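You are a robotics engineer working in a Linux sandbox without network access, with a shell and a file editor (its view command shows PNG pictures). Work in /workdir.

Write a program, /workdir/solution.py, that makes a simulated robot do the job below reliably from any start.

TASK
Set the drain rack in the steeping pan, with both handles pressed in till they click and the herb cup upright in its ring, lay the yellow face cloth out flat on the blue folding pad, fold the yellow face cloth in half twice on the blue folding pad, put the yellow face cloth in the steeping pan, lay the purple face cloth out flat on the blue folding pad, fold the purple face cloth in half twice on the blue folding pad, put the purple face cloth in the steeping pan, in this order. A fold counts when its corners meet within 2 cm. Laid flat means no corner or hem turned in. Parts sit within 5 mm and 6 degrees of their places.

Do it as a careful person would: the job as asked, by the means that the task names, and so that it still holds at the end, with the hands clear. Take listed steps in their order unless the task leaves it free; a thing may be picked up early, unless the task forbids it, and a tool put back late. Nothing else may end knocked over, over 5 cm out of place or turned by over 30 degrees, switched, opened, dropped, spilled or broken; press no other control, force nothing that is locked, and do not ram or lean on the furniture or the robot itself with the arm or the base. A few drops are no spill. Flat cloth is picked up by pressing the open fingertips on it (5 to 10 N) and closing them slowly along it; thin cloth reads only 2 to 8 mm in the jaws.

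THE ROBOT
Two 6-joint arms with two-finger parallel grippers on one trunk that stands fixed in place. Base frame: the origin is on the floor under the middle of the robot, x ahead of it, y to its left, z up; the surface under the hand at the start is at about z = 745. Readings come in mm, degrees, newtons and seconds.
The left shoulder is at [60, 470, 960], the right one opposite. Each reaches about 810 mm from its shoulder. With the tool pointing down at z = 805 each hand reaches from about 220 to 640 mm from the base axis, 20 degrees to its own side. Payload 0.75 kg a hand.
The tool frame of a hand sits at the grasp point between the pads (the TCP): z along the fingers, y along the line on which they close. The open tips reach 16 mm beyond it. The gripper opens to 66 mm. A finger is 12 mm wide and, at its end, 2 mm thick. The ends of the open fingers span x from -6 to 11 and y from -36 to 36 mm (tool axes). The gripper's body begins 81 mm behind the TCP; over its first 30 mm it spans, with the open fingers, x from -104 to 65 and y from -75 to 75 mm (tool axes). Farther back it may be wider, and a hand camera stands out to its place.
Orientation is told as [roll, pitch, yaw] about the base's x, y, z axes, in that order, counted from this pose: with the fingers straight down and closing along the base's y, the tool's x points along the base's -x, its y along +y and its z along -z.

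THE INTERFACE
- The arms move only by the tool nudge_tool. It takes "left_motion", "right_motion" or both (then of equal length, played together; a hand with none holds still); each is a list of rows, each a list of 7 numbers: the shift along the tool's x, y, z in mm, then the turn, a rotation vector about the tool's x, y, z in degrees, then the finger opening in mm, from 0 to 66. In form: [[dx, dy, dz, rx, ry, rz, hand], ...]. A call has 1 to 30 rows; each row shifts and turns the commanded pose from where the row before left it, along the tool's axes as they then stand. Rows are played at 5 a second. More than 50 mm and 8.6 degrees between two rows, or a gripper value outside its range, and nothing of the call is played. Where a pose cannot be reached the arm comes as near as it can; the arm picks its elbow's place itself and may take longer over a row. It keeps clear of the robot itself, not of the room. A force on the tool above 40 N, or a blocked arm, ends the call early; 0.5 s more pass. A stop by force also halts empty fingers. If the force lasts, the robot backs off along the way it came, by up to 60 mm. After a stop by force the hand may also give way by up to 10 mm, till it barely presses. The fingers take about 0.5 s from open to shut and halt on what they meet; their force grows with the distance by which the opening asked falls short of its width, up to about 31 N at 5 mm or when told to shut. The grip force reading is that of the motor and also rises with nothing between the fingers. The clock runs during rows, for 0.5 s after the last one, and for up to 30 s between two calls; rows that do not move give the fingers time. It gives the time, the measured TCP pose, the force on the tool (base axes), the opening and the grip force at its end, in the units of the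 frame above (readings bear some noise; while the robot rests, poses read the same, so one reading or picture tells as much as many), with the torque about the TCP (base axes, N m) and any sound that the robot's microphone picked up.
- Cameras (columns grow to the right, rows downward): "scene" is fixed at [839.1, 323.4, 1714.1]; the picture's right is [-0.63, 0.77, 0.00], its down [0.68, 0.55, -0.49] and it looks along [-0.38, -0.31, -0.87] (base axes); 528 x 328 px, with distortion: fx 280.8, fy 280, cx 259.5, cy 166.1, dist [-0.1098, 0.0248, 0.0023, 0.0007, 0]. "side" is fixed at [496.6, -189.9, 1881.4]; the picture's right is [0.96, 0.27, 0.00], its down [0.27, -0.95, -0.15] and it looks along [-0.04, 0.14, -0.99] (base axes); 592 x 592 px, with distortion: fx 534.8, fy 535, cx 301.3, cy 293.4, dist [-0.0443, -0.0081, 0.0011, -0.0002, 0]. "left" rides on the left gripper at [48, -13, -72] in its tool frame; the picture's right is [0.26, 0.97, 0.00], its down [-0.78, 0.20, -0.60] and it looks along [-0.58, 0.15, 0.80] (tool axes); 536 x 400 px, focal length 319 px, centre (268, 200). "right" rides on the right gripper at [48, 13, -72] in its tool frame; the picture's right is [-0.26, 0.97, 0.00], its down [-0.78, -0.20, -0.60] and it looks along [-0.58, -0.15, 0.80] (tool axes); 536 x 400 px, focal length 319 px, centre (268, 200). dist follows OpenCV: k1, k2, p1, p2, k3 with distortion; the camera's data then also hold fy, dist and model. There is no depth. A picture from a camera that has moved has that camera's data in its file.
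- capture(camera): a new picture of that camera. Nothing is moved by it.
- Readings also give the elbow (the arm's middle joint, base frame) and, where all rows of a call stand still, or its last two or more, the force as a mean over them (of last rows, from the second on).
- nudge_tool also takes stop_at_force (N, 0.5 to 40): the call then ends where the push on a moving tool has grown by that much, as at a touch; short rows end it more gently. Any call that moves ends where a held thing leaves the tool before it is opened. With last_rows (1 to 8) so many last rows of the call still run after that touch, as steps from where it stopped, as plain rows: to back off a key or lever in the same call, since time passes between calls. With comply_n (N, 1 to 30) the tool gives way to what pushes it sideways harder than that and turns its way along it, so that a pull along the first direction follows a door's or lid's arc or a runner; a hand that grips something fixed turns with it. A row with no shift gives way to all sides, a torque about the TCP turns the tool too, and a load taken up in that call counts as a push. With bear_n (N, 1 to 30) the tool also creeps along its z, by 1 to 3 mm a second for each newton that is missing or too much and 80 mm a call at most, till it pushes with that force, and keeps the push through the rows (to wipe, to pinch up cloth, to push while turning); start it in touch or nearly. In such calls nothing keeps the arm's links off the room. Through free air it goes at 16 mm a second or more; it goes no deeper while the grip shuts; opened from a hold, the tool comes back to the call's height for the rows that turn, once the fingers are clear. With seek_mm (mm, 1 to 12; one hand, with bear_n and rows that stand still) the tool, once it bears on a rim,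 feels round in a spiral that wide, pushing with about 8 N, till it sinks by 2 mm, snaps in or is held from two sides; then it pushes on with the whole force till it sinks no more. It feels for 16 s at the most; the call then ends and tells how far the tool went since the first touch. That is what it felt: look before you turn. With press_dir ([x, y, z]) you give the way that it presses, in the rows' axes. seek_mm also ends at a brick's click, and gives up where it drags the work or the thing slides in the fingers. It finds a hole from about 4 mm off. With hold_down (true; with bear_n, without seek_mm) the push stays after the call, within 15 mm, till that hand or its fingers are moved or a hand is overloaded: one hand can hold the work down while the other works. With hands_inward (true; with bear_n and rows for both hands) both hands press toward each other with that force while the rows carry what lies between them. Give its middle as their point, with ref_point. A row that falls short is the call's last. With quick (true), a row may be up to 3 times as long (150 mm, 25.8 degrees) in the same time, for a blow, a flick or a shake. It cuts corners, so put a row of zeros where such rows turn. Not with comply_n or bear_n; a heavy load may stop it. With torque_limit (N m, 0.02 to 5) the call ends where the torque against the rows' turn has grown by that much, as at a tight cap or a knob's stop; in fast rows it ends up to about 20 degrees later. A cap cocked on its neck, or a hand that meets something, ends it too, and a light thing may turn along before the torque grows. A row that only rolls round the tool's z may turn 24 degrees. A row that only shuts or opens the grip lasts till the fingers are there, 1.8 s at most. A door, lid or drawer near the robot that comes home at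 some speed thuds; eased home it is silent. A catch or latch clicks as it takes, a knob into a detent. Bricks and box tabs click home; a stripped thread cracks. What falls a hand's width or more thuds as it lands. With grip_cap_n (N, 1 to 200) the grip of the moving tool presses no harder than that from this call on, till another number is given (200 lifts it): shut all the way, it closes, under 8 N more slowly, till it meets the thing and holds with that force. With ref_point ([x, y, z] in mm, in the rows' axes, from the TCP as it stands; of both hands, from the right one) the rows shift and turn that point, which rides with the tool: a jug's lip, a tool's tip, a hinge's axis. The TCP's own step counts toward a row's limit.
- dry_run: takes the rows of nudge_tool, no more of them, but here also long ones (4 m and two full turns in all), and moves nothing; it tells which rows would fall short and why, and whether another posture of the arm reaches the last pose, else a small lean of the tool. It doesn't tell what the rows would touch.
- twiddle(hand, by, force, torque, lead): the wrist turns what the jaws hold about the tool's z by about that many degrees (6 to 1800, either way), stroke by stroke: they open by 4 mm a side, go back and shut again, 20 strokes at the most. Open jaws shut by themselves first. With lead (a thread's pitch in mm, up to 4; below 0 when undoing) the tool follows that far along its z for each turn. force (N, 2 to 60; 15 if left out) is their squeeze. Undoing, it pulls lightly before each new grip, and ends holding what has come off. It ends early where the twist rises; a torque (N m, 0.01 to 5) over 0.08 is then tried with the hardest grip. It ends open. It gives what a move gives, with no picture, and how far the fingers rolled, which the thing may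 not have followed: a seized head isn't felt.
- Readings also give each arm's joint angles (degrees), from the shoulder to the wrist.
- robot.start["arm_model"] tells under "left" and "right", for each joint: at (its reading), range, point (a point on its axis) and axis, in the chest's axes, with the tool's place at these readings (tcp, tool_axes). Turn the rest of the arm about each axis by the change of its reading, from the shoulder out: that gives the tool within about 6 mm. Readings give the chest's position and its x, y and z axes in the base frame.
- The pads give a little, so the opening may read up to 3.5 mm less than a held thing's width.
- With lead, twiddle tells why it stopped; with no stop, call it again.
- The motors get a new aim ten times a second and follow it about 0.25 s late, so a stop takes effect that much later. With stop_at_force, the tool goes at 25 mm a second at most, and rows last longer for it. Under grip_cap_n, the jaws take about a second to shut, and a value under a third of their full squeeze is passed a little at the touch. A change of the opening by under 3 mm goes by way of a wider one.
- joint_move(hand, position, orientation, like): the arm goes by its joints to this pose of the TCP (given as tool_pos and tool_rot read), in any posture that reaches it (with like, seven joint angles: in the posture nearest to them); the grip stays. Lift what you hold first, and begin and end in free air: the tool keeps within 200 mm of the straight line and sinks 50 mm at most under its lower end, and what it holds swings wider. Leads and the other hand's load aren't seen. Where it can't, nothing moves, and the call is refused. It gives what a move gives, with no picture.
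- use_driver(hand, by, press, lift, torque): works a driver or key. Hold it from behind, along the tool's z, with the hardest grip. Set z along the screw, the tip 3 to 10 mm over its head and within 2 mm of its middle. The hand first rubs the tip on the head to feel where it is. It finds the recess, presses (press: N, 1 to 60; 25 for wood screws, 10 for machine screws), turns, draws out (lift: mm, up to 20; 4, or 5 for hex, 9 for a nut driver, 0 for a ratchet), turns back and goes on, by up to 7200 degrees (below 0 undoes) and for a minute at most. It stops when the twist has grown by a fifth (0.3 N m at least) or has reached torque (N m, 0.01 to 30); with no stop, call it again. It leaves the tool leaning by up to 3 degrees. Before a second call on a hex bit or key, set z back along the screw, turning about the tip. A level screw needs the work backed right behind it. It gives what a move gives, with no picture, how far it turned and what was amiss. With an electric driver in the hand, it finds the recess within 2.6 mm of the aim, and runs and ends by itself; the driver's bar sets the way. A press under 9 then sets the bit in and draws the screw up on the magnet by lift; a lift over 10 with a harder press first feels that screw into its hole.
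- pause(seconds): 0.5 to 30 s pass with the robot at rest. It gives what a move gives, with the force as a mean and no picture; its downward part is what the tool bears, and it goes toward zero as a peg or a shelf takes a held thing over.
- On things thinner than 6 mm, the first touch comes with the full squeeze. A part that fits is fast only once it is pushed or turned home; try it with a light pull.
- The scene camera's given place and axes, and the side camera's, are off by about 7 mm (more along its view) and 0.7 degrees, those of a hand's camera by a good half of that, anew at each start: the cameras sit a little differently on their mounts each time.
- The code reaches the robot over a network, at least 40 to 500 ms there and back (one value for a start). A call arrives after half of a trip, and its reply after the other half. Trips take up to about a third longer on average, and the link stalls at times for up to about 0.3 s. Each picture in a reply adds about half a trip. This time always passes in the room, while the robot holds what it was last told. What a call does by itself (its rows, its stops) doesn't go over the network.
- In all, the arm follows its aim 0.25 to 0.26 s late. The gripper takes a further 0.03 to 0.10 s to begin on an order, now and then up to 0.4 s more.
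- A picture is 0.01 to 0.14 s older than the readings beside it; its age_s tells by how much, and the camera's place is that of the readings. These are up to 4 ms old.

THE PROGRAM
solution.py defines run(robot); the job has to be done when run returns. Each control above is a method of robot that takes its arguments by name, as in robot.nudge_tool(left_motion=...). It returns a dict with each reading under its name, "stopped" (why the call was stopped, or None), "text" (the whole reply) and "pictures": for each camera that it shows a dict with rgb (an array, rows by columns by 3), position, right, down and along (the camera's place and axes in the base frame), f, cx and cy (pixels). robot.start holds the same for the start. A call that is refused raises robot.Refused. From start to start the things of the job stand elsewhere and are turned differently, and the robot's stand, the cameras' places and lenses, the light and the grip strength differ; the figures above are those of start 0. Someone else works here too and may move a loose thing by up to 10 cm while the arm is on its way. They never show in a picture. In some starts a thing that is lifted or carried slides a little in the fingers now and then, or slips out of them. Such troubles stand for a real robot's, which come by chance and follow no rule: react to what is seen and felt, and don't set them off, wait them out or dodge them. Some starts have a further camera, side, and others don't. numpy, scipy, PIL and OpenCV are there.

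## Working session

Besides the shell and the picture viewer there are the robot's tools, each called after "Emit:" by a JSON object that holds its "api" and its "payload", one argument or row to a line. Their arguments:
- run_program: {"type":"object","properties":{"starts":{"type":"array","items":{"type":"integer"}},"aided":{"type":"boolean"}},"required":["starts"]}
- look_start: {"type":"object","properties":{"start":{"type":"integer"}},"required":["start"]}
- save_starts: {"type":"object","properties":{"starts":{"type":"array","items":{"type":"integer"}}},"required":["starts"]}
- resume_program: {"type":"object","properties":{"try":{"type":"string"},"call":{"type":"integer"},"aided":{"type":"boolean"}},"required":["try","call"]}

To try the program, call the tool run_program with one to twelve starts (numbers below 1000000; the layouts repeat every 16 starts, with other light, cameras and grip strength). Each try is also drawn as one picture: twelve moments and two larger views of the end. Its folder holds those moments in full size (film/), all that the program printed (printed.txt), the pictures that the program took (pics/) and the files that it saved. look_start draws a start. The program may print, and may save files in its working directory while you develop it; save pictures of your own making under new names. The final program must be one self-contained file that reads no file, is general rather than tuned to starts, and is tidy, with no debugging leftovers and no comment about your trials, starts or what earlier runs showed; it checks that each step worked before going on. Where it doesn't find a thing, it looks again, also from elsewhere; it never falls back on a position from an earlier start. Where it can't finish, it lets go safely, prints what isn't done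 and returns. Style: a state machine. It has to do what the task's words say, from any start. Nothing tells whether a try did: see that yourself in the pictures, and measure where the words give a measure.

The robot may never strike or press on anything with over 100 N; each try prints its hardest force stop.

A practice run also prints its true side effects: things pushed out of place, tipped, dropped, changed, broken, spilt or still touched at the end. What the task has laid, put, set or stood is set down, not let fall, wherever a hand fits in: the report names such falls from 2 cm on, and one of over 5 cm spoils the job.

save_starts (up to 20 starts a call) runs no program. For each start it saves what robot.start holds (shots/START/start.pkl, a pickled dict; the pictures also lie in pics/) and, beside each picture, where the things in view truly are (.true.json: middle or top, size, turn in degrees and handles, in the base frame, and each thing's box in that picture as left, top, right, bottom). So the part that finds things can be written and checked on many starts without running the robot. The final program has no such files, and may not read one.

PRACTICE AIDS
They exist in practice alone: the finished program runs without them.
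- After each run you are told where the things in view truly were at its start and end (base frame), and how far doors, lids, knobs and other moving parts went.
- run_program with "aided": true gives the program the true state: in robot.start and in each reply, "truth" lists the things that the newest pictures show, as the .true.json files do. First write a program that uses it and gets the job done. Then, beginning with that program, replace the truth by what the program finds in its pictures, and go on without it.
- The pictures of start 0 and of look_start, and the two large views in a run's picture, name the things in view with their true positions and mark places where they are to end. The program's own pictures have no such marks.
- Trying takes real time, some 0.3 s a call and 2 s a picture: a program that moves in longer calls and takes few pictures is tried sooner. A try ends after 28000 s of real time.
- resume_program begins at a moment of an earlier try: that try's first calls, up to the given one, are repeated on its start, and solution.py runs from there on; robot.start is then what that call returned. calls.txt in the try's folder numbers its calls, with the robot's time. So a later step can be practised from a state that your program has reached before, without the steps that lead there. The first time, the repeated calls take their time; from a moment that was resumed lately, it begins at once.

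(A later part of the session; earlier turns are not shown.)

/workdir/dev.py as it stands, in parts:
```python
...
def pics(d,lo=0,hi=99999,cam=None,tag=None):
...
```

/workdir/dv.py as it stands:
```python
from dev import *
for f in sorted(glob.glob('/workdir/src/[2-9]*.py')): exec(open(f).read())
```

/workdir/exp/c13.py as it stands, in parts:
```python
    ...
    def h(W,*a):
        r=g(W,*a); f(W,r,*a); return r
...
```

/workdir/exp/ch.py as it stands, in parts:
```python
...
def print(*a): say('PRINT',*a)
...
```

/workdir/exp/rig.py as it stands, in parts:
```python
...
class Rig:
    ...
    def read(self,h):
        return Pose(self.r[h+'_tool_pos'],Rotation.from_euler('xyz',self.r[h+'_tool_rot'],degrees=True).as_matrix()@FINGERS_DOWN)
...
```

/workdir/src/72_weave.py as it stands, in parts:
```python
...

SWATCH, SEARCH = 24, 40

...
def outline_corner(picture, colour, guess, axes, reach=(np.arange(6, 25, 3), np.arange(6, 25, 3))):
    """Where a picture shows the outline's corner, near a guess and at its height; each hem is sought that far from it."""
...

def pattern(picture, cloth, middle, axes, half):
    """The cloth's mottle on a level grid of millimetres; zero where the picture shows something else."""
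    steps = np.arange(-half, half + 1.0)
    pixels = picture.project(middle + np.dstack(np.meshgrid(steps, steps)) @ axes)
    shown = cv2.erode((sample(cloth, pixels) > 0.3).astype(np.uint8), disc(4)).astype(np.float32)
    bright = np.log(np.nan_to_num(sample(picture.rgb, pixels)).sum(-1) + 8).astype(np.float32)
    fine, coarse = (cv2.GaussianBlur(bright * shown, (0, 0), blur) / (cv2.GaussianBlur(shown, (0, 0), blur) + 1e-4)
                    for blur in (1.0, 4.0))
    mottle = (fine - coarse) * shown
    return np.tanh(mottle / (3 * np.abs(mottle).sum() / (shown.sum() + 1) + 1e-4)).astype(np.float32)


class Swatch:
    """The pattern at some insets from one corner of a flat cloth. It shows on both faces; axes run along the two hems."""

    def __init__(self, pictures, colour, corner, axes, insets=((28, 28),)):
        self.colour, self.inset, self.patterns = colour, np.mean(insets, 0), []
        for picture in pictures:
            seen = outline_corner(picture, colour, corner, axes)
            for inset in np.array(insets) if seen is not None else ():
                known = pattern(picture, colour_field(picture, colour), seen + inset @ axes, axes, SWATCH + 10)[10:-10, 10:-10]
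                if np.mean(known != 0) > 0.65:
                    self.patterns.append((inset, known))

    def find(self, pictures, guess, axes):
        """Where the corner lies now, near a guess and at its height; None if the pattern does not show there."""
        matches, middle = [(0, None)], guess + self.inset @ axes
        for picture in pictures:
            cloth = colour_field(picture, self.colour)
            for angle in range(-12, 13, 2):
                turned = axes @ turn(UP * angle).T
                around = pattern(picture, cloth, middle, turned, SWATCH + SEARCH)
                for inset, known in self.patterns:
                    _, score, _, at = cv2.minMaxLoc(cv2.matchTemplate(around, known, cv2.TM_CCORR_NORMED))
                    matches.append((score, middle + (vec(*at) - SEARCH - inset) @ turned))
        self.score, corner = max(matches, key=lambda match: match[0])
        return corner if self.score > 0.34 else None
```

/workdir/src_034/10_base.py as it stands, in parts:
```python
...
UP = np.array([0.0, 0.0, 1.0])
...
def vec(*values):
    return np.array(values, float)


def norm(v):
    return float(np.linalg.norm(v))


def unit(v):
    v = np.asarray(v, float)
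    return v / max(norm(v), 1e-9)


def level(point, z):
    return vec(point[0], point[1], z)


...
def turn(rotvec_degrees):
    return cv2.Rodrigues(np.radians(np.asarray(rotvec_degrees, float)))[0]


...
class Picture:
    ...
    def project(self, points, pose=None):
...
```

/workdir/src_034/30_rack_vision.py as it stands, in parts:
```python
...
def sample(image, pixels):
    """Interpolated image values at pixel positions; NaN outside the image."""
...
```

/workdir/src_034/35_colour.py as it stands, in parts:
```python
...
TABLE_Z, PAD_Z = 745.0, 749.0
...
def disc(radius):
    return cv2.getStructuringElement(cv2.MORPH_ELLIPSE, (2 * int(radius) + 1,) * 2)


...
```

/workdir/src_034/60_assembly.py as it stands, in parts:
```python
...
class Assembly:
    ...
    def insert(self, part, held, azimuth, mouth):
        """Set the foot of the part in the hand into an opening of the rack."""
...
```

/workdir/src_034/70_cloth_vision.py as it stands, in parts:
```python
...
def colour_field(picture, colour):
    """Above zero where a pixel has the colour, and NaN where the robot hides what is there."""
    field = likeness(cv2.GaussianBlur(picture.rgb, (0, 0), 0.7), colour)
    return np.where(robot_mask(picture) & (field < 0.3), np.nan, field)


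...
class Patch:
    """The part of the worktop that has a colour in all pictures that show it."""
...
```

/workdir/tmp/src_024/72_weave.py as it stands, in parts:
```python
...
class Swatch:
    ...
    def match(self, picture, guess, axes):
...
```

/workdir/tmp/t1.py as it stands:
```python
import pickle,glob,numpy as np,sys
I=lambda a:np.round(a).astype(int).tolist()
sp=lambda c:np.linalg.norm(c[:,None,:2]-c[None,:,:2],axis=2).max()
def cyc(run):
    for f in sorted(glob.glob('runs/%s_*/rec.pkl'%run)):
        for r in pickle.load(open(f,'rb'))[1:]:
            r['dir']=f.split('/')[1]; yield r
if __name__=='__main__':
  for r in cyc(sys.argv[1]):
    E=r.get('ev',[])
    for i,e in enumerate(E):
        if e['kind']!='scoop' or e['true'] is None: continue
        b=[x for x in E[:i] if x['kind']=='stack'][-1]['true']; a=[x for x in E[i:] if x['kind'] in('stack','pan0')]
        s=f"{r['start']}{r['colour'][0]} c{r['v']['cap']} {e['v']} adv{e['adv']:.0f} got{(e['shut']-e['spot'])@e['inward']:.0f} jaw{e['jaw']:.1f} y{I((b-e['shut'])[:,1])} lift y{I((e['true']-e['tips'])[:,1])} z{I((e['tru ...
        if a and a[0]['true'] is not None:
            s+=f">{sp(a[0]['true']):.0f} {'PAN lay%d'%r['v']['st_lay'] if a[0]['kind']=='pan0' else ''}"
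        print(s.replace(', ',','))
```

```bash
cd /workdir; cat > tmp/a2.py <<'EOF'
import sys; sys.path.insert(0,'tmp')
from t1 import *
np.set_printoptions(precision=1,suppress=True,linewidth=200)
D=[]
for run in sys.argv[1:]:
  for r in cyc(run):
    E=r.get('ev',[]); S=[e for e in E if e['kind']=='stack' and e['true'] is not None]; M=[e for e in E if e['kind']=='mid']
    if not S or not M or M[0]['true'] is None: continue
    H=[e for e in E if e['kind']=='hem'][-1]; S=S[0]; M=M[0]; A=H['axes']; h,m,s=(x['true']@A.T for x in(H,M,S)); he,me,se=(x['est']@A.T for x in(H,M,S))
    if sp(S['true'])>40: continue
    row=[*(h[1]-h[0]),*(h[2]-h[3]),*(he[1]-he[0]),*(he[2]-he[3]),*(m[1]-m[0]),*(me[1]-me[0]),*(s[1]-s[0]),*(s[2]-s[3]),*(s[3]-s[0]),*(se[1]-se[0]),*(se[2]-se[3]),*(se[3]-se[0]),sp(S['true']),min(S['r'],40),H['true'][1,2],H['true'][2,2]]
    D.append(row); R=I(np.array(row))
    print(f"{r['start']}{r['colour'][0]} j{r['fold_twice_Pl']['jaw']:.1f} R{R[0:2]}e{R[4:6]} L{R[2:4]}e{R[6:8]} m{R[8:10]}e{R[10:12]} a{R[12:14]}e{R[18:20]} b{R[14:16]}e{R[20:22]} c{R[16:18]}e{R[22:24]} w{R[24]}e{R[25]}".replace(', ',','))
D=np.array(D); np.save('tmp/a2.npy',D)
for n,t,e in(('R',0,4),('L',2,6),('m',8,10),('a',12,18),('b',14,20),('c',16,22)):
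    d=D[:,e:e+2]-D[:,t:t+2]; print(n,D[:,t:t+2].mean(0),D[:,t:t+2].std(0),'est-true',np.median(d,0),d.std(0))
for n,d in(('m-R',D[:,8:10]-D[:,0:2]),('a-m',D[:,12:14]-D[:,8:10]),('a-me',D[:,12:14]-D[:,10:12]),('b+L',D[:,14:16]-D[:,2:4]*(1,-1)),('b+Le',D[:,14:16]-D[:,6:8]*(1,-1)),('b+m',D[:,14:16]+D[:,8:10]),('b+me',D[:,14:16]+D[:,10:12]),('a+b',D[:,14:16]+D[:,12:14])): print(n,d.mean(0),d.std(0))
EOF
./py tmp/a2.py 035
```

```text
120y j4.2 R[9,-15]e[6,-17] L[10,-13]e[8,-14] m[11,-5]e[6,-7] a[13,-6]e[6,-16] b[10,-17]e[8,-9] c[-1,1]e[-5,0] w20e20
120y j6.3 R[10,-12]e[7,-16] L[6,-13]e[6,-14] m[11,-4]e[7,-5] a[11,-4]e[7,-8] b[11,-18]e[6,-14] c[2,6]e[-2,4] w21e16
120y j3.8 R[4,-8]e[2,-10] L[10,-11]e[11,-11] m[3,-2]e[2,-2] a[3,-2]e[2,-5] b[10,-24]e[11,-24] c[-8,5]e[-6,5] w26e26
121y j5.2 R[9,-15]e[6,-17] L[9,-13]e[6,-14] m[9,-13]e[7,-16] a[9,-14]e[6,-19] b[5,-5]e[6,0] c[5,-12]e[3,-14] w20e20
121p j6.2 R[8,-11]e[6,-14] L[5,-15]e[4,-14] m[9,-5]e[6,-8] a[11,-6]e[6,-11] b[7,-13]e[4,-14] c[1,-6]e[-2,-7] w21e20
121p j5.5 R[14,-12]e[5,-15] L[12,-13]e[8,-13] m[13,-10]e[6,-15] a[11,-12]e[6,-14] b[8,-3]e[8,-2] c[-2,-4]e[-1,-5] w16e16
122y j5.7 R[12,-11]e[5,-15] L[-2,-23]e[6,-17] m[14,-9]e[8,-13] a[13,-10]e[8,-15] b[0,-3]e[-4,0] c[12,-2]e[14,-6] w16e40
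122y j3.9 R[15,-5]e[9,-10] L[5,-11]e[9,-15] m[17,0]e[11,-4] a[12,-5]e[11,-7] b[9,-19]e[9,-12] c[2,3]e[-2,-1] w21e15
122y j3.9 R[9,-12]e[8,-15] L[8,-18]e[6,-15] m[10,-2]e[6,-7] a[8,-4]e[6,-14] b[4,-20]e[6,-9] c[2,6]e[0,0] w20e16
122y j4.1 R[13,-12]e[11,-13] L[5,-12]e[5,-15] m[12,-3]e[9,-5] a[12,-4]e[9,-8] b[8,-16]e[5,-11] c[5,6]e[5,7] w18e15
123y j5.2 R[8,-13]e[6,-13] L[9,-14]e[7,-14] m[1,9]e[2,-5] a[0,8]e[2,-26] b[13,-28]e[7,-12] c[-10,18]e[-6,5] w30e31
124y j6.5 R[10,-7]e[2,-10] L[9,-11]e[9,-12] m[10,-3]e[4,-7] a[5,-6]e[4,-9] b[8,-14]e[9,-10] c[-3,-1]e[-8,-4] w16e14
124p j4.3 R[7,-12]e[4,-13] L[6,-18]e[3,-16] m[7,-5]e[5,-7] a[7,-5]e[5,-9] b[7,-17]e[3,-10] c[2,7]e[3,5] w18e15
125y j6.2 R[10,-11]e[8,-12] L[5,-15]e[4,-14] m[13,-4]e[11,-7] a[9,-9]e[11,-9] b[6,-8]e[4,-7] c[3,-2]e[3,-1] w13e14
125p j6.4 R[10,-10]e[9,-12] L[15,-18]e[9,-11] m[11,-6]e[9,-7] a[11,-7]e[9,-11] b[13,-14]e[9,-9] c[-2,3]e[-5,3] w19e20
126y j6.3 R[9,-16]e[8,-16] L[6,-17]e[6,-16] m[7,-6]e[5,-6] a[8,-6]e[5,-6] b[10,-10]e[6,-11] c[-1,14]e[-4,14] w22e22
126p j4.0 R[6,1]e[3,-11] L[10,-16]e[6,-16] m[5,1]e[3,-9] a[5,0]e[3,-14] b[7,-17]e[6,-8] c[3,11]e[4,3] w18e17
127y j6.4 R[13,-12]e[8,-13] L[10,-14]e[8,-15] m[11,-8]e[10,-12] a[12,-7]e[10,-8] b[11,-11]e[8,-4] c[-1,15]e[-2,14] w26e25
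128y j4.3 R[12,-18]e[9,-17] L[9,-20]e[3,-14] m[8,-1]e[3,-1] a[4,-4]e[3,-4] b[3,-14]e[-1,-16] c[5,7]e[7,6] w14e40
129y j4.4 R[5,-14]e[4,-12] L[6,-12]e[5,-13] m[4,-1]e[3,0] a[4,-2]e[1,-3] b[3,-22]e[5,-20] c[4,10]e[0,6] w22e21
129p j4.8 R[9,-9]e[4,-12] L[13,-16]e[9,-10] m[6,6]e[2,-4] a[6,-10]e[2,-6] b[12,-20]e[9,-21] c[-5,13]e[-4,5] w25e23
129p j4.7 R[11,-12]e[5,-15] L[12,-14]e[6,-13] m[12,-1]e[7,-5] a[9,-2]e[7,-8] b[11,-20]e[6,-10] c[0,9]e[4,1] w23e40
130y j3.9 R[5,-7]e[4,-14] L[9,-13]e[6,-15] m[3,1]e[2,-6] a[2,1]e[1,-15] b[7,-20]e[6,-10] c[1,7]e[2,2] w21e17
131y j7.0 R[11,-14]e[5,-15] L[9,-12]e[7,-13] m[9,-8]e[3,-10] a[7,-11]e[3,-10] b[9,-10]e[7,-7] c[-4,2]e[-5,1] w17e14
131p j6.3 R[15,-15]e[12,-13] L[14,-18]e[4,-10] m[17,-9]e[15,-8] a[17,-12]e[15,-10] b[15,-12]e[4,-8] c[4,8]e[1,7] w24e22
R [  9.8 -11.2] [2.9 3.8] est-true [-3.1 -2.1] [2.2 2.9]
L [  8.4 -14.8] [3.5 3. ] est-true [-2.4  0.2] [3.4 3.1]
m [ 9.3 -3.5] [4.1 4.8] est-true [-2.5 -3.4] [2.1 3.5]
a [ 8.3 -5.6] [4.  4.6] est-true [-2.3 -3.6] [2.  7.3]
b [  8.2 -15. ] [3.4 6.2] est-true [-2.6  4.6] [2.7 4.3]
c [0.5 5. ] [4.4 6.8] est-true [-0.5 -1.6] [2.5 3.3]
m-R [-0.5  7.7] [2.2 5. ]
a-m [-1. -2.] [1.9 3.2]
a-me [2.2 1.6] [2.  3.9]
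b+L [ -0.2 -29.8] [2.9 6. ]
b+Le [  1.9 -28.7] [3.2 6. ]
b+m [ 17.5 -18.6] [5.5 3.5]
b+me [ 14.3 -22.2] [5.3 4.1]
a+b [ 16.5 -20.6] [5.7 3.6]
```

```bash
cd /workdir; cat > tmp/a3.py <<'EOF'
import sys; sys.path.insert(0,'tmp')
from t1 import *
from dv import *
for run in sys.argv[1:]:
  for r in cyc(run):
    E=r.get('ev',[])
    for i,e in enumerate(E):
        if e['kind']!='pan0' or e['true'] is None: continue
        sc=[x for x in E[:i] if x['kind']=='scoop'][-1]
        lk=[l for l in r['looks'] if l['n'] and l['n'][-1]<=e['n']][-1]; P=pics(r['dir'],lk['n'][0],lk['n'][-1],['left','right'])
        pa=Patch(P,r['colour'],r['shelf'][2]+12); ax=e['axes']; q=(pa.rim-r['shelf'])@ax.T
        t=lk['t']
        print(f"{r['start']}{r['colour'][0]} {sc['v']} n{len(P)} ok{int(e.get('ok',9))} br{I(np.array(cv2.minAreaRect(pa.rim[:,:2].astype(np.float32))[1]))} x{I(q[:,0].min())}..{I(q[:,0].max())} y{I(q[:,1].min())}..{I(q[:,1].max())} corners{I(((e['true']-r['shelf'])@ax.T).mean(0))} size{I(np.array(t['size']))}".replace(', ',','))
print(t)
EOF
timeout 300 ./py tmp/a3.py 034 035 | cut -c1-700
```

```text
Traceback (most recent call last):
  File "/workdir/tmp/a3.py", line 13, in <module>
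    print(f"{r['start']}{r['colour'][0]} {sc['v']} n{len(P)} ok{int(e.get('ok',9))} br{I(np.array(cv2.minAreaRect(pa.rim[:,:2].astype(np.float32))[1]))} x{I(q[:,0].min())}..{I(q[:,0].max())} y{I(q[:,1].min())}..{I(q[:,1].max())} corners{I(((e['true']-r['shelf'])@ax.T).mean(0))} size{I(np.array(t['size']))}".replace(', ',','))
                                                                                                                                                                                                                                                                                                       ~^^^^^^^^
KeyError: 'size'
```

```bash
cd /workdir; sed -i "s/ size{I(np.array(t\['size'\]))}//" tmp/a3.py; timeout 300 ./py tmp/a3.py 034 035 | cut -c1-900
```

```text
109y (1,18,18,7) n1 ok1 br[144,150] x-74..75 y-78..75 corners[-51,-70]
111y (1,23,23,0) n1 ok1 br[141,141] x-76..74 y-78..63 corners[-76,-54]
112y (1,18,33,0) n1 ok1 br[151,143] x-94..69 y-91..55 corners[-86,-54]
114y (1,23,23,0) n1 ok1 br[153,144] x-74..80 y-89..66 corners[-67,-59]
115y (1,23,23,0) n1 ok1 br[147,149] x-82..79 y-75..66 corners[-75,-56]
115p (0,18,33,0) n1 ok1 br[144,153] x-94..65 y-77..88 corners[-70,-62]
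115p (1,18,18,0) n1 ok1 br[157,145] x-85..94 y-85..55 corners[-75,-40]
120y (13,6,8,13,10) n1 ok0 br[132,163] x-69..94 y-78..54 corners[-49,-53]
120y (13,6,20,13,10) n1 ok0 br[158,133] x-69..88 y-90..49 corners[-58,-56]
120y (13,6,8,21,10) n1 ok1 br[154,149] x-78..80 y-78..76 corners[-70,-49]
121y (28,0,20,21,10) n1 ok1 br[147,144] x-81..75 y-83..67 corners[-67,-57]
121p (28,0,8,13,0) n1 ok1 br[140,145] x-74..71 y-75..65 corners[-70,-57]
121p (28,6,20,13,10) n1 ok0 br[132,160] x-83..77 y-73..59 corners[-59,-55]
122y (13,0,20,13,10) n1 ok0 br[171,133] x-81..89 y-88..48 corners[-51,-64]
122y (13,0,20,21,0) n1 ok0 br[172,133] x-93..81 y-94..46 corners[-77,-57]
122y (13,6,20,13,10) n1 ok0 br[131,170] x-85..84 y-91..41 corners[-60,-60]
124y (28,6,20,21,10) n1 ok1 br[150,144] x-70..92 y-71..79 corners[-40,-63]
124p (13,6,8,21,10) n1 ok0 br[124,172] x-87..86 y-87..39 corners[-65,-57]
125y (13,6,8,13,10) n1 ok1 br[134,155] x-67..88 y-81..53 corners[-51,-61]
125p (13,0,20,21,10) n1 ok1 br[151,129] x-68..88 y-94..35 corners[-63,-49]
126y (13,0,8,13,10) n1 ok1 br[146,151] x-63..84 y-76..76 corners[-56,-65]
126p (28,6,8,13,10) n1 ok1 br[138,148] x-73..84 y-76..77 corners[-48,-65]
127y (28,0,20,13,0) n1 ok1 br[151,143] x-76..77 y-66..76 corners[-52,-41]
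129y (28,0,8,13,10) n1 ok1 br[156,148] x-72..84 y-77..71 corners[-62,-65]
129p (28,0,20,13,10) n1 ok1 br[143,136] x-75..72 y-80..57 corners[-73,-58]
130y (13,6,20,21,0) n1 ok1 br[150,148] x-78..78 y-85..70 corners[-69,-62]
131y (13,0,8,21,10) n1 ok1 br[148,136] x-80..80 y-94..45 corners[-77,-60]
131p (13,6,8,13,0) n1 ok1 br[151,126] x-64..91 y-86..40 corners[-61,-58]
{'name': 'face cloth', 'centre': [478.0, -437.0, 804.0], 'corners': [[411.0, -494.0, 800.0], [538.0, -504.0, 787.0], [533.0, -369.0, 806.0], [430.0, -364.0, 823.0]], 'top_z': 844.0, 'own_corners': [[433.0, -370.0, 794.0], [459.0, -363.0, 791.0], [430.0, -364.0, 823.0], [431.0, -374.0, 799.0]], 'lies_open': 0.22}
```

```bash
cd /workdir; cat > tmp/a4.py <<'EOF'
import sys; sys.path.insert(0,'tmp')
from t1 import *
last={}
for run in sys.argv[1:]:
  out={}
  for r in cyc(run):
    E=r.get('ev',[]); s=out.setdefault(r['start'],[])
    if r['colour']=='yellow':
        P=[e for e in E if e['kind']=='pan0' and e['true'] is not None]
        if P: last[r['start']]=(r['ix'],P[-1]['axes']); t=P[-1]['true']; s[:]=[f"y{sp(t):.0f}{I((t-t[0])[1:]@P[-1]['axes'].T)}"]
    elif r['start'] in last:
        ix,ax=last[r['start']]
        for k in('other_STOW','other_CHECK_CLOTH'):
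            if k in r and r[k].ndim: t=r[k][ix]; s.append(f"{k[6]}{sp(t):.0f}{I((t-t[0])[1:]@ax.T)}")
  for k,s in out.items():
    if len(s)>1: print(k,' '.join(s).replace(', ',','))
EOF
./py tmp/a4.py 028 029 034 035
```

```text
85 y36[[-17,-23],[-17,-32],[-11,-26]] S36[[-17,-23],[-17,-32],[-11,-26]] C36[[-17,-23],[-17,-32],[-10,-26]]
86 y96[[33,-85],[20,-94],[25,-78]] S96[[33,-85],[20,-94],[25,-78]] C97[[33,-86],[19,-95],[25,-78]]
87 y30[[-9,-29],[-13,-27],[-8,-23]] S30[[-9,-29],[-13,-27],[-8,-23]] C31[[-10,-29],[-14,-27],[-9,-23]]
89 y31[[5,-31],[-11,-27],[-4,-17]] S31[[5,-31],[-11,-27],[-4,-17]] C31[[3,-31],[-12,-29],[-4,-19]]
90 y27[[0,-23],[-9,-26],[2,-22]] S27[[0,-23],[-9,-26],[2,-22]] C28[[-1,-24],[-9,-27],[1,-23]]
91 y26[[-18,-11],[-20,-16],[-21,0]] S26[[-18,-11],[-20,-16],[-21,0]] C26[[-18,-13],[-20,-17],[-20,-1]]
92 y106[[52,-92],[41,-81],[58,-78]] S106[[52,-92],[41,-81],[58,-78]] C106[[52,-92],[41,-81],[58,-78]]
93 y37[[3,-37],[-5,-24],[0,-19]] S37[[3,-37],[-5,-24],[0,-19]] C37[[2,-37],[-5,-24],[-2,-21]]
94 y19[[-7,-14],[-16,-11],[-4,-3]] S19[[-7,-14],[-16,-11],[-4,-3]] C19[[-7,-15],[-16,-11],[-4,-3]]
95 y30[[-20,-14],[-30,-1],[-20,1]] S30[[-20,-14],[-30,-1],[-20,1]] C30[[-20,-15],[-30,-2],[-20,1]]
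102 y20[[-9,-3],[-12,-16],[-15,-5]] S20[[-9,-3],[-12,-16],[-15,-5]] C21[[-10,-4],[-13,-17],[-16,-7]]
115 y23[[-5,-3],[-4,-22],[-17,-3]] S23[[-5,-3],[-4,-22],[-17,-3]] C24[[-5,-2],[-5,-22],[-18,-2]] S116[[-23,-34],[51,-87],[-9,-116]] C121[[-23,-33],[51,-88],[-16,-120]]
121 y26[[8,-12],[7,-25],[-1,-17]] S26[[8,-12],[7,-25],[-1,-17]] C24[[7,-15],[8,-23],[-2,-16]] S25[[9,-15],[9,-23],[0,-17]] C23[[9,-14],[8,-22],[-2,-16]]
124 y20[[2,-10],[6,-15],[-12,-7]] S20[[2,-10],[6,-15],[-12,-7]] C21[[3,-9],[7,-15],[-12,-7]]
125 y26[[6,-18],[6,-25],[-2,-17]] S26[[6,-18],[6,-25],[-2,-17]] C23[[4,-15],[4,-23],[-4,-13]]
126 y27[[4,-9],[4,-2],[-9,15]] S27[[4,-9],[4,-2],[-9,15]] C28[[4,-9],[3,-2],[-12,14]]
129 y28[[13,-7],[20,-20],[18,1]] S28[[13,-7],[20,-20],[18,1]] C28[[13,-7],[20,-19],[17,1]]
131 y24[[8,-18],[10,-22],[3,-8]] S24[[8,-18],[10,-22],[3,-8]] C26[[6,-21],[9,-24],[2,-9]]
```

```bash
cd /workdir; cat > tmp/a5.py <<'EOF'
import sys; sys.path.insert(0,'tmp')
from t1 import *
np.set_printoptions(precision=1,suppress=True,linewidth=200)
D=[]
for r in cyc('035'):
    E=r.get('ev',[]); S=[e for e in E if e['kind']=='stack' and e['true'] is not None]
    if not S: continue
    S=S[0]
    if S['r']>99: print('inf',r['start'],S['n'],S['breadth'],S['outline'] is None,[round(s[0],2) for s in r['sw'][-2:]],sp(S['true'])); continue
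    A=S['axes']; t=S['true']@A.T; b=S['before']@A.T; e=S['est']@A.T; o=A@S['outline']
    D.append((t,b,e[3],o))
T=np.array([d[0] for d in D]); B=np.array([d[1] for d in D]); M=np.array([d[2] for d in D]); O=np.array([d[3] for d in D])
st=lambda n,d:print(n,np.median(d,0),d.std(0))
st('Bf',B[:,0]-T[:,0]); st('Tf',B[:,1]-T[:,1]); st('Bm',M-T[:,3]); st('outline',O-T.min(1)); st('Bm-outline',M-O-(T[:,3]-T.min(1))); st('Bf-outline',B[:,0]-O-(T[:,0]-T.min(1))); st('Bm-Bf',M-B[:,0]-T[:,3]+T[:,0])
st('a',B[:,1]-B[:,0]-T[:,1]+T[:,0]); st('b',B[:,2]-B[:,3]-T[:,2]+T[:,3])
w=lambda c:np.linalg.norm(c[:,None]-c[None],axis=2).max()
W=np.array([w(t) for t in T])
def est(b,m,o,da,db,do,dm,slack=2):
    c=b.copy(); c[1]+=da; c[2]+=m+dm-b[3]+db; c[3]=m+dm; o=o+do
    for k in(0,1):
        ins=c[:,k]-o[k]; sh=np.maximum(-ins[1:3],0); sh[ins[1:3].argmin()]-=max(ins.min()-slack,0); c[1:3,k]+=sh
    return w(c)
for da,db,do,dm in(((0,0),(0,0),(0,0),(0,0)),((2.2,1.6),(2.4,-3),(0,0),(0,0)),((2.2,1.6),(2.4,-3),(0,0),(1,1.5)),((2.2,1.6),(2.4,-3),(0,-1),(1,1.5)),((2.2,1.6),(2.4,-3),(0,1),(1,1.5))):
    X=np.array([est(b,m,o,*map(np.array,(da,db,do,dm))) for b,m,o in zip(B,M,O)]); print(da,db,do,dm,(X-W).mean().round(1),(X-W).std().round(1),sorted(zip(I(X),I(W))))
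EOF
./py tmp/a5.py | sed 's/, /,/g'
```

```text
inf 122 292 157.6584930419922 True [0.51,0.3] 16.401219466856727
inf 128 289 152.46409606933594 True [0.43,0.34] 14.142135623730951
inf 129 727 154.62086486816406 False [0.6,0.29] 22.825424421026653
Bf [-0.8  0.9] [2.1 3.6]
Tf [-2.9 -2.8] [2.5 3.2]
Bm [-1.5 -0.6] [1.7 2.4]
outline [-2.3 -1. ] [2.4 2.3]
Bm-outline [ 0.1 -0.2] [2.2 2.1]
Bf-outline [1.7 1.5] [3.1 4.2]
Bm-Bf [-1.4 -1.6] [2.3 3.3]
a [-2.3 -3.6] [2. 4.]
b [-2.2  6.2] [2.8 3.8]
(0,0) (0,0) (0,0) (0,0) -1.8 2.0 [(14,13),(14,16),(14,17),(15,18),(15,18),(15,21),(16,16),(16,20),(16,21),(17,18),(17,21),(20,19),(20,20),(20,20),(20,21),(21,22),(22,22),(22,24),(23,25),(25,26),(26,26),(31,30)]
(2.2,1.6) (2.4,-3) (0,0) (0,0) -0.9 1.8 [(14,18),(15,17),(16,13),(16,16),(16,18),(17,16),(17,18),(17,20),(17,21),(18,21),(19,21),(20,19),(20,20),(20,20),(21,21),(21,22),(22,24),(23,22),(24,25),(26,26),(27,26),(32,30)]
(2.2,1.6) (2.4,-3) (0,0) (1,1.5) -0.0 1.7 [(15,18),(16,13),(16,17),(16,18),(17,16),(17,16),(18,18),(18,20),(18,21),(19,21),(20,20),(20,21),(21,20),(21,21),(22,19),(23,22),(23,24),(24,22),(25,25),(27,26),(28,26),(33,30)]
(2.2,1.6) (2.4,-3) (0,-1) (1,1.5) 0.7 1.7 [(16,13),(16,17),(16,18),(17,16),(17,18),(18,16),(19,18),(19,20),(19,21),(19,21),(20,20),(21,21),(22,20),(22,21),(23,19),(23,24),(24,22),(25,22),(26,25),(28,26),(29,26),(34,30)]
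(2.2,1.6) (2.4,-3) (0,1) (1,1.5) -0.7 1.7 [(15,17),(15,18),(16,13),(16,16),(16,18),(17,16),(17,18),(17,20),(17,21),(19,21),(19,21),(20,20),(20,20),(20,21),(21,19),(22,22),(23,22),(23,24),(24,25),(26,26),(27,26),(32,30)]
```

```bash
cd /workdir; cat > tmp/a6.py <<'EOF'
import sys; sys.path.insert(0,'tmp')
from t1 import *
rows=[]
for run in sys.argv[1:]:
  for r in cyc(run):
    E=r.get('ev',[]); S=[e for e in E if e['kind']=='stack' and e['true'] is not None]; M=[e for e in E if e['kind']=='mid']
    if not M or M[0]['true'] is None: continue
    H=[e for e in E if e['kind']=='hem'][-1]; M=M[0]; A=H['axes']
    if H['true'] is None: continue
    h,m=(x['true']@A.T for x in(H,M)); P=r['fold_twice_Pl']; s=S[0]['true']@A.T if S else h*np.nan
    rows.append((round(P['jaw'],1),r['v']['cap'],r['v'].get('f_lean',12),'slip',int((m[1]-m[0]-h[1]+h[0])[1].round()),'b+L',np.round((s[2]-s[3]+h[2]-h[3])[1]),'L',int((h[2]-h[3])[1]),'draw',int((m[0]-h[0])[1]),'in',int(h[3,1]-(A@P['spot'])[1]),int(h[3,1]-(A@P['shut'])[1]),'off',I(P['off']),'F',I(P['F'][2]),'adv',P['adv'],r['start']))
for x in sorted(rows): print(*x)
EOF
./py tmp/a6.py 034 035 | sed 's/, /,/g;s/\.0 / /g'
```

```text
3.8 200 3 slip 6 b+L -35 L -10 draw 73 in 22 17 off [-2,2,1] F 22 adv 0 120
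3.9 200 3 slip 8 b+L -33 L -13 draw 8 in 24 21 off [0,1,2] F 24 adv 0 130
3.9 200 3 slip 10 b+L -38 L -17 draw 12 in 25 22 off [-3,0,1] F 19 adv 0 122
3.9 200 12 slip 5 b+L -30 L -10 draw 11 in 24 19 off [-1,2,1] F 18 adv 0 122
4 200 3 slip 0 b+L -33 L -16 draw 22 in 24 20 off [0,0,2] F 20 adv 0 126
4.1 200 3 slip 9 b+L -28 L -11 draw 8 in 26 25 off [2,0,1] F 19 adv 0 122
4.1 200 12 slip 10 b+L -30 L -13 draw 26 in 29 25 off [0,1,1] F 16 adv 0 110
4.2 200 3 slip 10 b+L -31 L -13 draw 73 in 28 24 off [0,0,1] F 17 adv 0 120
4.2 200 12 slip 9 b+L -34 L -13 draw 13 in 26 21 off [0,1,1] F 18 adv 0 112
4.3 200 3 slip 7 b+L -35 L -17 draw 9 in 27 27 off [0,1,1] F 24 adv 0 124
4.3 200 12 slip 7 b+L -30 L -12 draw 10 in 25 21 off [1,0,1] F 28 adv 0 114
4.3 200 12 slip 9 b+L -27 L -11 draw 26 in 22 22 off [1,0,1] F 21 adv 0 112
4.3 200 12 slip 17 b+L -34 L -19 draw 32 in 25 22 off [0,1,1] F 19 adv 0 128
4.4 12 12 slip 13 b+L -34 L -11 draw 65 in 26 21 off [0,1,2] F 21 adv 0 129
4.4 200 12 slip 10 b+L -20 L -12 draw 35 in 22 20 off [1,0,1] F 20 adv 0 112
4.5 200 12 slip 6 b+L -23 L -8 draw 35 in 14 8 off [0,0,2] F 16 adv 0 112
4.5 200 12 slip 14 b+L -34 L -11 draw 8 in 32 25 off [0,6,-2] F 12 adv 0 114
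4.5 200 12 slip 20 b+L -32 L -6 draw 23 in 18 14 off [1,0,1] F 18 adv 0 118
4.6 200 12 slip 4 b+L -33 L -14 draw 17 in 24 20 off [1,0,2] F 20 adv 0 116
4.7 12 12 slip 8 b+L -28 L -10 draw 119 in 21 17 off [0,2,1] F 18 adv 0 115
4.7 12 12 slip 10 b+L -28 L -16 draw 34 in 18 12 off [1,1,1] F 16 adv 0 119
4.7 12 12 slip 11 b+L -34 L -13 draw 81 in 25 21 off [0,0,2] F 19 adv 0 129
4.8 12 12 slip 8 b+L -28 L -9 draw 114 in 26 25 off [1,0,2] F 17 adv 0 115
4.8 12 12 slip 15 b+L -36 L -16 draw 70 in 24 20 off [0,0,2] F 19 adv 0 129
4.9 12 12 slip 5 b+L -17 L -11 draw 54 in 22 18 off [-1,1,1] F 20 adv 0 117
4.9 12 12 slip 8 b+L -28 L -12 draw 47 in 22 18 off [-1,2,1] F 20 adv 0 117
4.9 12 12 slip 10 b+L -31 L -14 draw 121 in 15 11 off [-1,2,2] F 18 adv 0 115
4.9 200 12 slip 7 b+L -32 L -11 draw 17 in 27 25 off [0,1,1] F 18 adv 0 114
5 12 12 slip 20 b+L -35 L -13 draw 30 in 24 21 off [0,0,2] F 18 adv 0 119
5.1 12 12 slip 10 b+L -24 L -11 draw 77 in 26 21 off [0,0,1] F 22 adv 0 109
5.2 12 12 slip 2 b+L -18 L -12 draw 37 in 23 19 off [0,2,1] F 21 adv 0 121
5.2 12 12 slip 6 b+L -18 L -8 draw 62 in 14 -1 off [-1,3,-3] F 18 adv 0 109
5.2 12 12 slip 22 b+L -41 L -13 draw 22 in 27 25 off [-1,2,1] F 20 adv 0 123
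5.3 12 12 slip 10 b+L -18 L -13 draw 35 in 24 20 off [0,1,1] F 17 adv 0 111
5.3 200 12 slip 11 b+L -28 L -16 draw 24 in 29 29 off [0,0,1] F 20 adv 0 110
5.4 200 12 slip 6 b+L -28 L -15 draw 35 in 23 19 off [0,0,1] F 20 adv 0 112
5.4 200 12 slip 6 b+L -21 L -12 draw 20 in 26 25 off [1,0,2] F 15 adv 3 108
5.5 12 12 slip 2 b+L -16 L -12 draw 37 in 24 23 off [-1,2,1] F 20 adv 0 121
5.7 200 3 slip 2 b+L -26 L -22 draw 14 in 23 21 off [1,1,-2] F 10 adv 0 122
6.2 12 3 slip 6 b+L -29 L -15 draw 29 in 25 24 off [0,1,1] F 20 adv 0 121
6.2 12 12 slip 6 b+L -23 L -14 draw 84 in 26 25 off [-1,1,1] F 18 adv 0 125
6.3 12 12 slip 6 b+L -30 L -17 draw 112 in 25 23 off [-1,0,2] F 18 adv 0 131
6.3 200 3 slip 8 b+L -31 L -13 draw 93 in 23 19 off [-1,0,1] F 17 adv 0 120
6.3 200 12 slip 10 b+L -28 L -17 draw 30 in 31 31 off [-1,1,2] F 20 adv 3 126
6.4 12 3 slip 4 b+L -32 L -18 draw 84 in 28 26 off [0,0,1] F 18 adv 0 125
6.4 12 12 slip 3 b+L -26 L -14 draw 43 in 25 23 off [0,0,2] F 20 adv 0 127
6.5 200 3 slip 4 b+L -26 L -11 draw 21 in 28 26 off [1,0,1] F 26 adv 0 124
7 12 12 slip 6 b+L -21 L -11 draw 127 in 17 15 off [0,0,1] F 20 adv 0 131
```

```bash
cd /workdir; cp -r src src_035
python3 - <<'EOF'
import re
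p='src/72_weave.py'; s=open(p).read()
old=s[s.index('def pattern('):]
new='''def pattern(picture, cloth, middle, axes, half):
    """The cloth's mottle on a level grid of millimetres, at even contrast; zero off the cloth, and faint along dark hems."""
    steps = np.arange(-half, half + 1.0)
    pixels = picture.project(middle + np.dstack(np.meshgrid(steps, steps)) @ axes)
    shown = cv2.erode((sample(cloth, pixels) > 0.3).astype(np.uint8), disc(4)).astype(np.float32)
    if not shown.any():
        return shown

    def smooth(values, blur):
        return cv2.GaussianBlur(values * shown, (0, 0), blur) / (cv2.GaussianBlur(shown, (0, 0), blur) + 1e-4)

    bright = np.log(np.nan_to_num(sample(picture.rgb, pixels)).sum(-1) + 8).astype(np.float32)
    mottle = (smooth(bright, 1.1) - smooth(bright, 4.0)) * shown
    contrast = np.sqrt(smooth(mottle ** 2, 4.5) + 1e-8)
    return (mottle / contrast * np.minimum(1, 1.5 * np.median(contrast[shown > 0]) / contrast) ** 2).astype(np.float32)


class Swatch:
    """The pattern at some insets from one corner of a flat cloth. It shows on both faces; axes run along the two hems."""

    def __init__(self, pictures, colour, corner, axes, insets=((30, 30),)):
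        self.colour, self.inset, self.patterns = colour, np.mean(insets, 0), []
        for picture in pictures:
            seen, cloth = outline_corner(picture, colour, corner, axes), colour_field(picture, colour)
            for inset in np.array(insets) if seen is not None else ():
                known = pattern(picture, cloth, seen + inset @ axes, axes, SWATCH + 10)[10:-10, 10:-10]
                if np.mean(known != 0) > 0.65:
                    self.patterns.append((inset, known))

    def find(self, pictures, guess, axes):
        """Where the corner lies now, near a guess and at its height; None if the pattern does not show there."""
        matches, middle = [(0, None)], guess + self.inset @ axes
        for picture in pictures:
            cloth = colour_field(picture, self.colour)
            for angle in range(-14, 15, 2):
                turned = axes @ turn(UP * angle).T
                around = pattern(picture, cloth, middle, turned, SWATCH + SEARCH)
                for inset, known in self.patterns:
                    _, score, _, at = cv2.minMaxLoc(cv2.matchTemplate(around, known, cv2.TM_CCORR_NORMED))
                    matches.append((score, middle + (vec(*at) - SEARCH - inset) @ turned))
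        self.score, corner = max(matches, key=lambda match: match[0])
        return corner if self.score > 0.33 else None
'''
s=s.replace(old,new).replace('SWATCH, SEARCH = 24, 40','SWATCH, SEARCH = 26, 40')
open(p,'w').write(s)
EOF
cat > tmp/a7.py <<'EOF'
import sys; sys.path.insert(0,'tmp')
from t1 import *
from dv import *
np.set_printoptions(precision=1,suppress=True,linewidth=200)
def F(w,P,g,ax):
    M=[(0,None)]; mid=g+w.inset@ax
    for p in P:
        cl=colour_field(p,w.colour)
        for an in range(-14,15,2):
            tu=ax@turn(UP*an).T; A=pattern(p,cl,mid,tu,SWATCH+SEARCH)
            for ins,k in w.patterns:
                _,s,_,at=cv2.minMaxLoc(cv2.matchTemplate(A,k,cv2.TM_CCORR_NORMED)); M.append((s,mid+(vec(*at)-SEARCH-ins)@tu))
    return max(M,key=lambda m:m[0])
for r in cyc('035'):
    E=r.get('ev',[]); col=r['colour']; S=[e for e in E if e['kind']=='stack' and e['true'] is not None]; H=[e for e in E if e['kind']=='held']
    if not S: continue
    S=S[0]; Fl=E[0]; FP=pics(r['dir'],r['looks'][0]['n'][0],Fl['n'],['left','right']); flat=Fl['est']; ax=S['axes']
    hem=np.array([unit(flat[j]-flat[3]) for j in(2,0)])
    out=f"{r['start']}{col[0]} l{r['v']['f_lean']} j{r['fold_twice_Pl']['jaw']:.1f}"
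    p=pics(r['dir'],S['n']-1,S['n'],['right'])[-1]; s,f=F(Swatch(FP,col,flat[3],hem),[p],S['est'][3],ax); out+=f" st{s:.2f}{I(ax@(f-S['true'][3]))} |"
    e=H[-1]; p=pics(r['dir'],e['n']-1,e['n'],['right'])[-1]; out+=f" old{e['score']:.2f}"+(f"{I(ax@(e['found']-S['true'][3]))}" if e['found'] is not None else '')
    for ins in(((30,78),(30,95)),((30,112),),((60,95),),((30,60),)):
        s,f=F(Swatch(FP,col,flat[3],hem,ins),[p],level(e['aim']+5*ax[1],PAD_Z+24),ax); out+=f" {s:.2f}"+(f"{I(ax@(f-S['true'][3]))}" if f is not None and s>.3 else '')
    print(out.replace(', ',','),flush=True)
EOF
timeout 550 ./py tmp/a7.py
```

```text
120y l3 j4.2 st0.51[-3,1] | old0.67[-5,0] 0.65[-5,0] 0.48[-8,2] 0.35[-9,1] 0.56[-4,-1]
120y l3 j6.3 st0.44[-4,-2] | old0.43[-8,0] 0.50[-9,-1] 0.47[-8,-1] 0.33[-16,2] 0.25
120y l3 j3.8 st0.48[-1,4] | old0.63[-6,5] 0.61[-6,6] 0.46[-5,7] 0.26 0.59[-4,4]
121y l12 j5.2 st0.35[-5,-1] | old0.45[-14,2] 0.40[-14,3] 0.39[-18,4] 0.18 0.28
121p l3 j6.2 st0.46[-4,-1] | old0.51[-11,5] 0.50[-12,5] 0.49[-20,7] 0.34[-13,5] 0.27
121p l12 j5.5 st0.55[-1,-2] | old0.40[-12,-1] 0.44[-10,-1] 0.28 0.22 0.34[-6,-3]
122y l3 j5.7 st0.40[-1,-4] | old0.63[-11,-1] 0.66[-14,1] 0.54[-14,1] 0.57[-15,0] 0.40[-8,-3]
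122y l12 j3.9 st0.43[-4,-3] | old0.49[-3,-2] 0.46[-5,-2] 0.30[-8,0] 0.19 0.38[-7,-1]
122y l3 j3.9 st0.60[-2,-7] | old0.61[-7,-5] 0.65[-7,-4] 0.44[-10,-3] 0.41[-10,-3] 0.56[-4,-5]
122y l3 j4.1 st0.54[0,-2] | old0.65[-8,-2] 0.62[-4,-3] 0.51[-8,-1] 0.36[-7,-2] 0.53[-4,-4]
123y l12 j5.2 st0.63[-1,-2] | old0.31 0.27 0.27 0.19 0.36[-4,-1]
124y l3 j6.5 st0.51[-6,-2] | old0.45[-11,0] 0.41[-10,0] 0.48[-21,6] 0.38[-15,0] 0.30[-8,1]
124p l3 j4.3 st0.56[-4,-4] | old0.67[-9,-6] 0.69[-10,-6] 0.57[-10,-5] 0.47[-10,-6] 0.62[-6,-7]
125y l12 j6.2 st0.55[-1,-1] | old0.33 0.45[-6,-1] 0.42[0,-3] 0.26 0.36[-6,0]
125p l3 j6.4 st0.60[-6,0] | old0.61[-14,0] 0.57[-14,0] 0.46[-15,0] 0.40[-12,-3] 0.38[-10,-3]
126y l12 j6.3 st0.58[0,-3] | old0.27 0.24 0.24 0.28 0.21
126p l3 j4.0 st0.46[-1,0] | old0.62[-12,-1] 0.62[-12,-1] 0.44[-18,3] 0.36[-15,1] 0.53[-12,0]
127y l12 j6.4 st0.53[-2,4] | old0.26 0.29 0.28 0.23 0.23
128y l12 j4.3 st0.36[-4,1] | old0.37[-4,-1] 0.36[-2,-1] 0.25 0.18 0.35[-1,-1]
129y l12 j4.4 st0.61[-1,-2] | old0.25 0.28 0.24 0.23 0.39[-2,-3]
129p l12 j4.8 st0.50[-3,-3] | old0.53[-8,-2] 0.42[-10,-1] 0.46[-15,0] 0.32[-22,4] 0.31[-5,-4]
129p l12 j4.7 st0.41[0,-8] | old0.50[-3,-8] 0.47[0,-9] 0.27 0.21 0.54[-2,-8]
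130y l3 j3.9 st0.55[-1,2] | old0.67[-4,1] 0.66[-5,0] 0.41[-11,4] 0.38[-6,0] 0.51[-5,0]
131y l12 j7.0 st0.53[1,-2] | old0.40[-2,0] 0.45[-4,0] 0.27 0.19 0.41[-4,0]
131p l12 j6.3 st0.60[-4,-1] | old0.36[-37,-10] 0.37[-16,4] 0.36[-59,-21] 0.22 0.26
```

```bash
cd /workdir; cat > tmp/a8.py <<'EOF'
import sys; sys.path.insert(0,'tmp')
from t1 import *
np.set_printoptions(precision=1,suppress=True,linewidth=200)
D=[];ST=[]
for r in cyc(sys.argv[1]):
    E=r.get('ev',[]); H=[e for e in E if e['kind']=='hem']
    if not H or H[0]['true'] is None: continue
    A=H[0]['axes']; h=H[0]['true']@A.T
    for s,u,l in(('l',2,3),('r',1,0)):
        P=r['fold_once_P'+s]; D.append((s=='l',P['jaw']-.4*(r['v']['cap']==12),P['skew'],*(h[u]-h[l])))
    for i,e in enumerate(E):
        if e['kind']=='stroke' and i+1<len(E) and E[i+1]['true'] is not None and E[i-1].get('true') is not None:
            a,b=E[i-1]['true']@A.T,E[i+1]['true']@A.T
            for s,u,l in(('l',2,3),('r',1,0)):
                if s in e: ST.append((s=='l',*(A@e[s]['want']),*(b[u]-b[l]-a[u]+a[l]),*(b[l]-a[l])))
D=np.array(D,float); ST=np.array(ST,float)
for s in(1,0):
    for lo,hi in((0,2.5),(2.5,2.9),(2.9,3.2),(3.2,3.5),(3.5,3.9),(3.9,9)):
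        d=D[(D[:,0]==s)&(D[:,1]>=lo)&(D[:,1]<hi)]; print(s,lo,len(d),np.median(d[:,3:],0),d[:,3:].std(0),end=' | ')
    print()
    d=ST[ST[:,0]==s]
    for k in(0,1):
        for lo,hi in((-40,-12),(-12,-6),(-6,-2),(-2,2),(2,6),(6,40)):
            m=(d[:,1+k]>=lo)&(d[:,1+k]<hi)
            if m.sum()>1: print(f"{'xy'[k]} n{m.sum()} want{d[m,1+k].mean():.0f} got{d[m,3+k].mean():.1f}+-{(d[m,3+k]-d[m,1+k]).std():.1f} low{d[m,5+k].mean():.1f}",end=' | ')
        print()
EOF
./py tmp/a8.py 035
```

```text
1 0 9 [  9.9 -16.2] [7.7 3.7] | 1 2.5 6 [  4.8 -20.5] [12.8  2.5] | 1 2.9 5 [ 15.  -19.3] [13.7 10.3] | 1 3.2 8 [ 18.9 -19. ] [19.3  2.4] | 1 3.5 19 [ 12.2 -16.9] [17.5  6. ] | 1 3.9 15 [ 11.9 -19.2] [9.9 5.7] | 
x n2 want-15 got-15.1+-1.7 low-1.5 | x n17 want-9 got-8.4+-4.2 low-1.6 | x n14 want-4 got-3.3+-2.3 low-0.9 | x n20 want-0 got-1.4+-1.4 low-0.0 | x n16 want6 got1.6+-2.2 low0.8 | x n24 want14 got8.7+-7.5 low3.2 | 
y n7 want-20 got1.0+-8.9 low-8.3 | y n12 want-8 got-3.0+-3.7 low-2.2 | y n17 want-4 got-1.7+-2.9 low-0.7 | y n42 want-0 got1.3+-2.1 low-0.0 | y n8 want4 got4.9+-2.8 low0.6 | y n7 want8 got8.8+-2.3 low0.6 | 
0 0 12 [ 23.2 -13.6] [8.3 3.9] | 0 2.5 11 [ 14.2 -10.1] [15.2  6.2] | 0 2.9 4 [  7.  -11.5] [10.2  5. ] | 0 3.2 9 [ 15.9 -17.4] [10.1  3. ] | 0 3.5 13 [ 23. -15.] [12.4  4.8] | 0 3.9 13 [ 17.  -12.3] [10.9  5. ] | 
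x n17 want-18 got-8.9+-5.3 low-7.1 | x n21 want-8 got-4.0+-2.9 low-3.5 | x n19 want-4 got-2.2+-1.6 low-1.2 | x n23 want-1 got-0.5+-1.6 low0.1 | x n5 want6 got2.1+-1.4 low1.0 | x n8 want12 got9.3+-4.0 low4.3 | 
y n2 want-8 got-7.7+-0.3 low-2.3 | y n17 want-4 got-3.0+-2.2 low-0.6 | y n44 want-0 got0.5+-1.6 low0.3 | y n17 want4 got2.2+-2.5 low1.2 | y n12 want11 got5.3+-5.6 low3.1 | 
```

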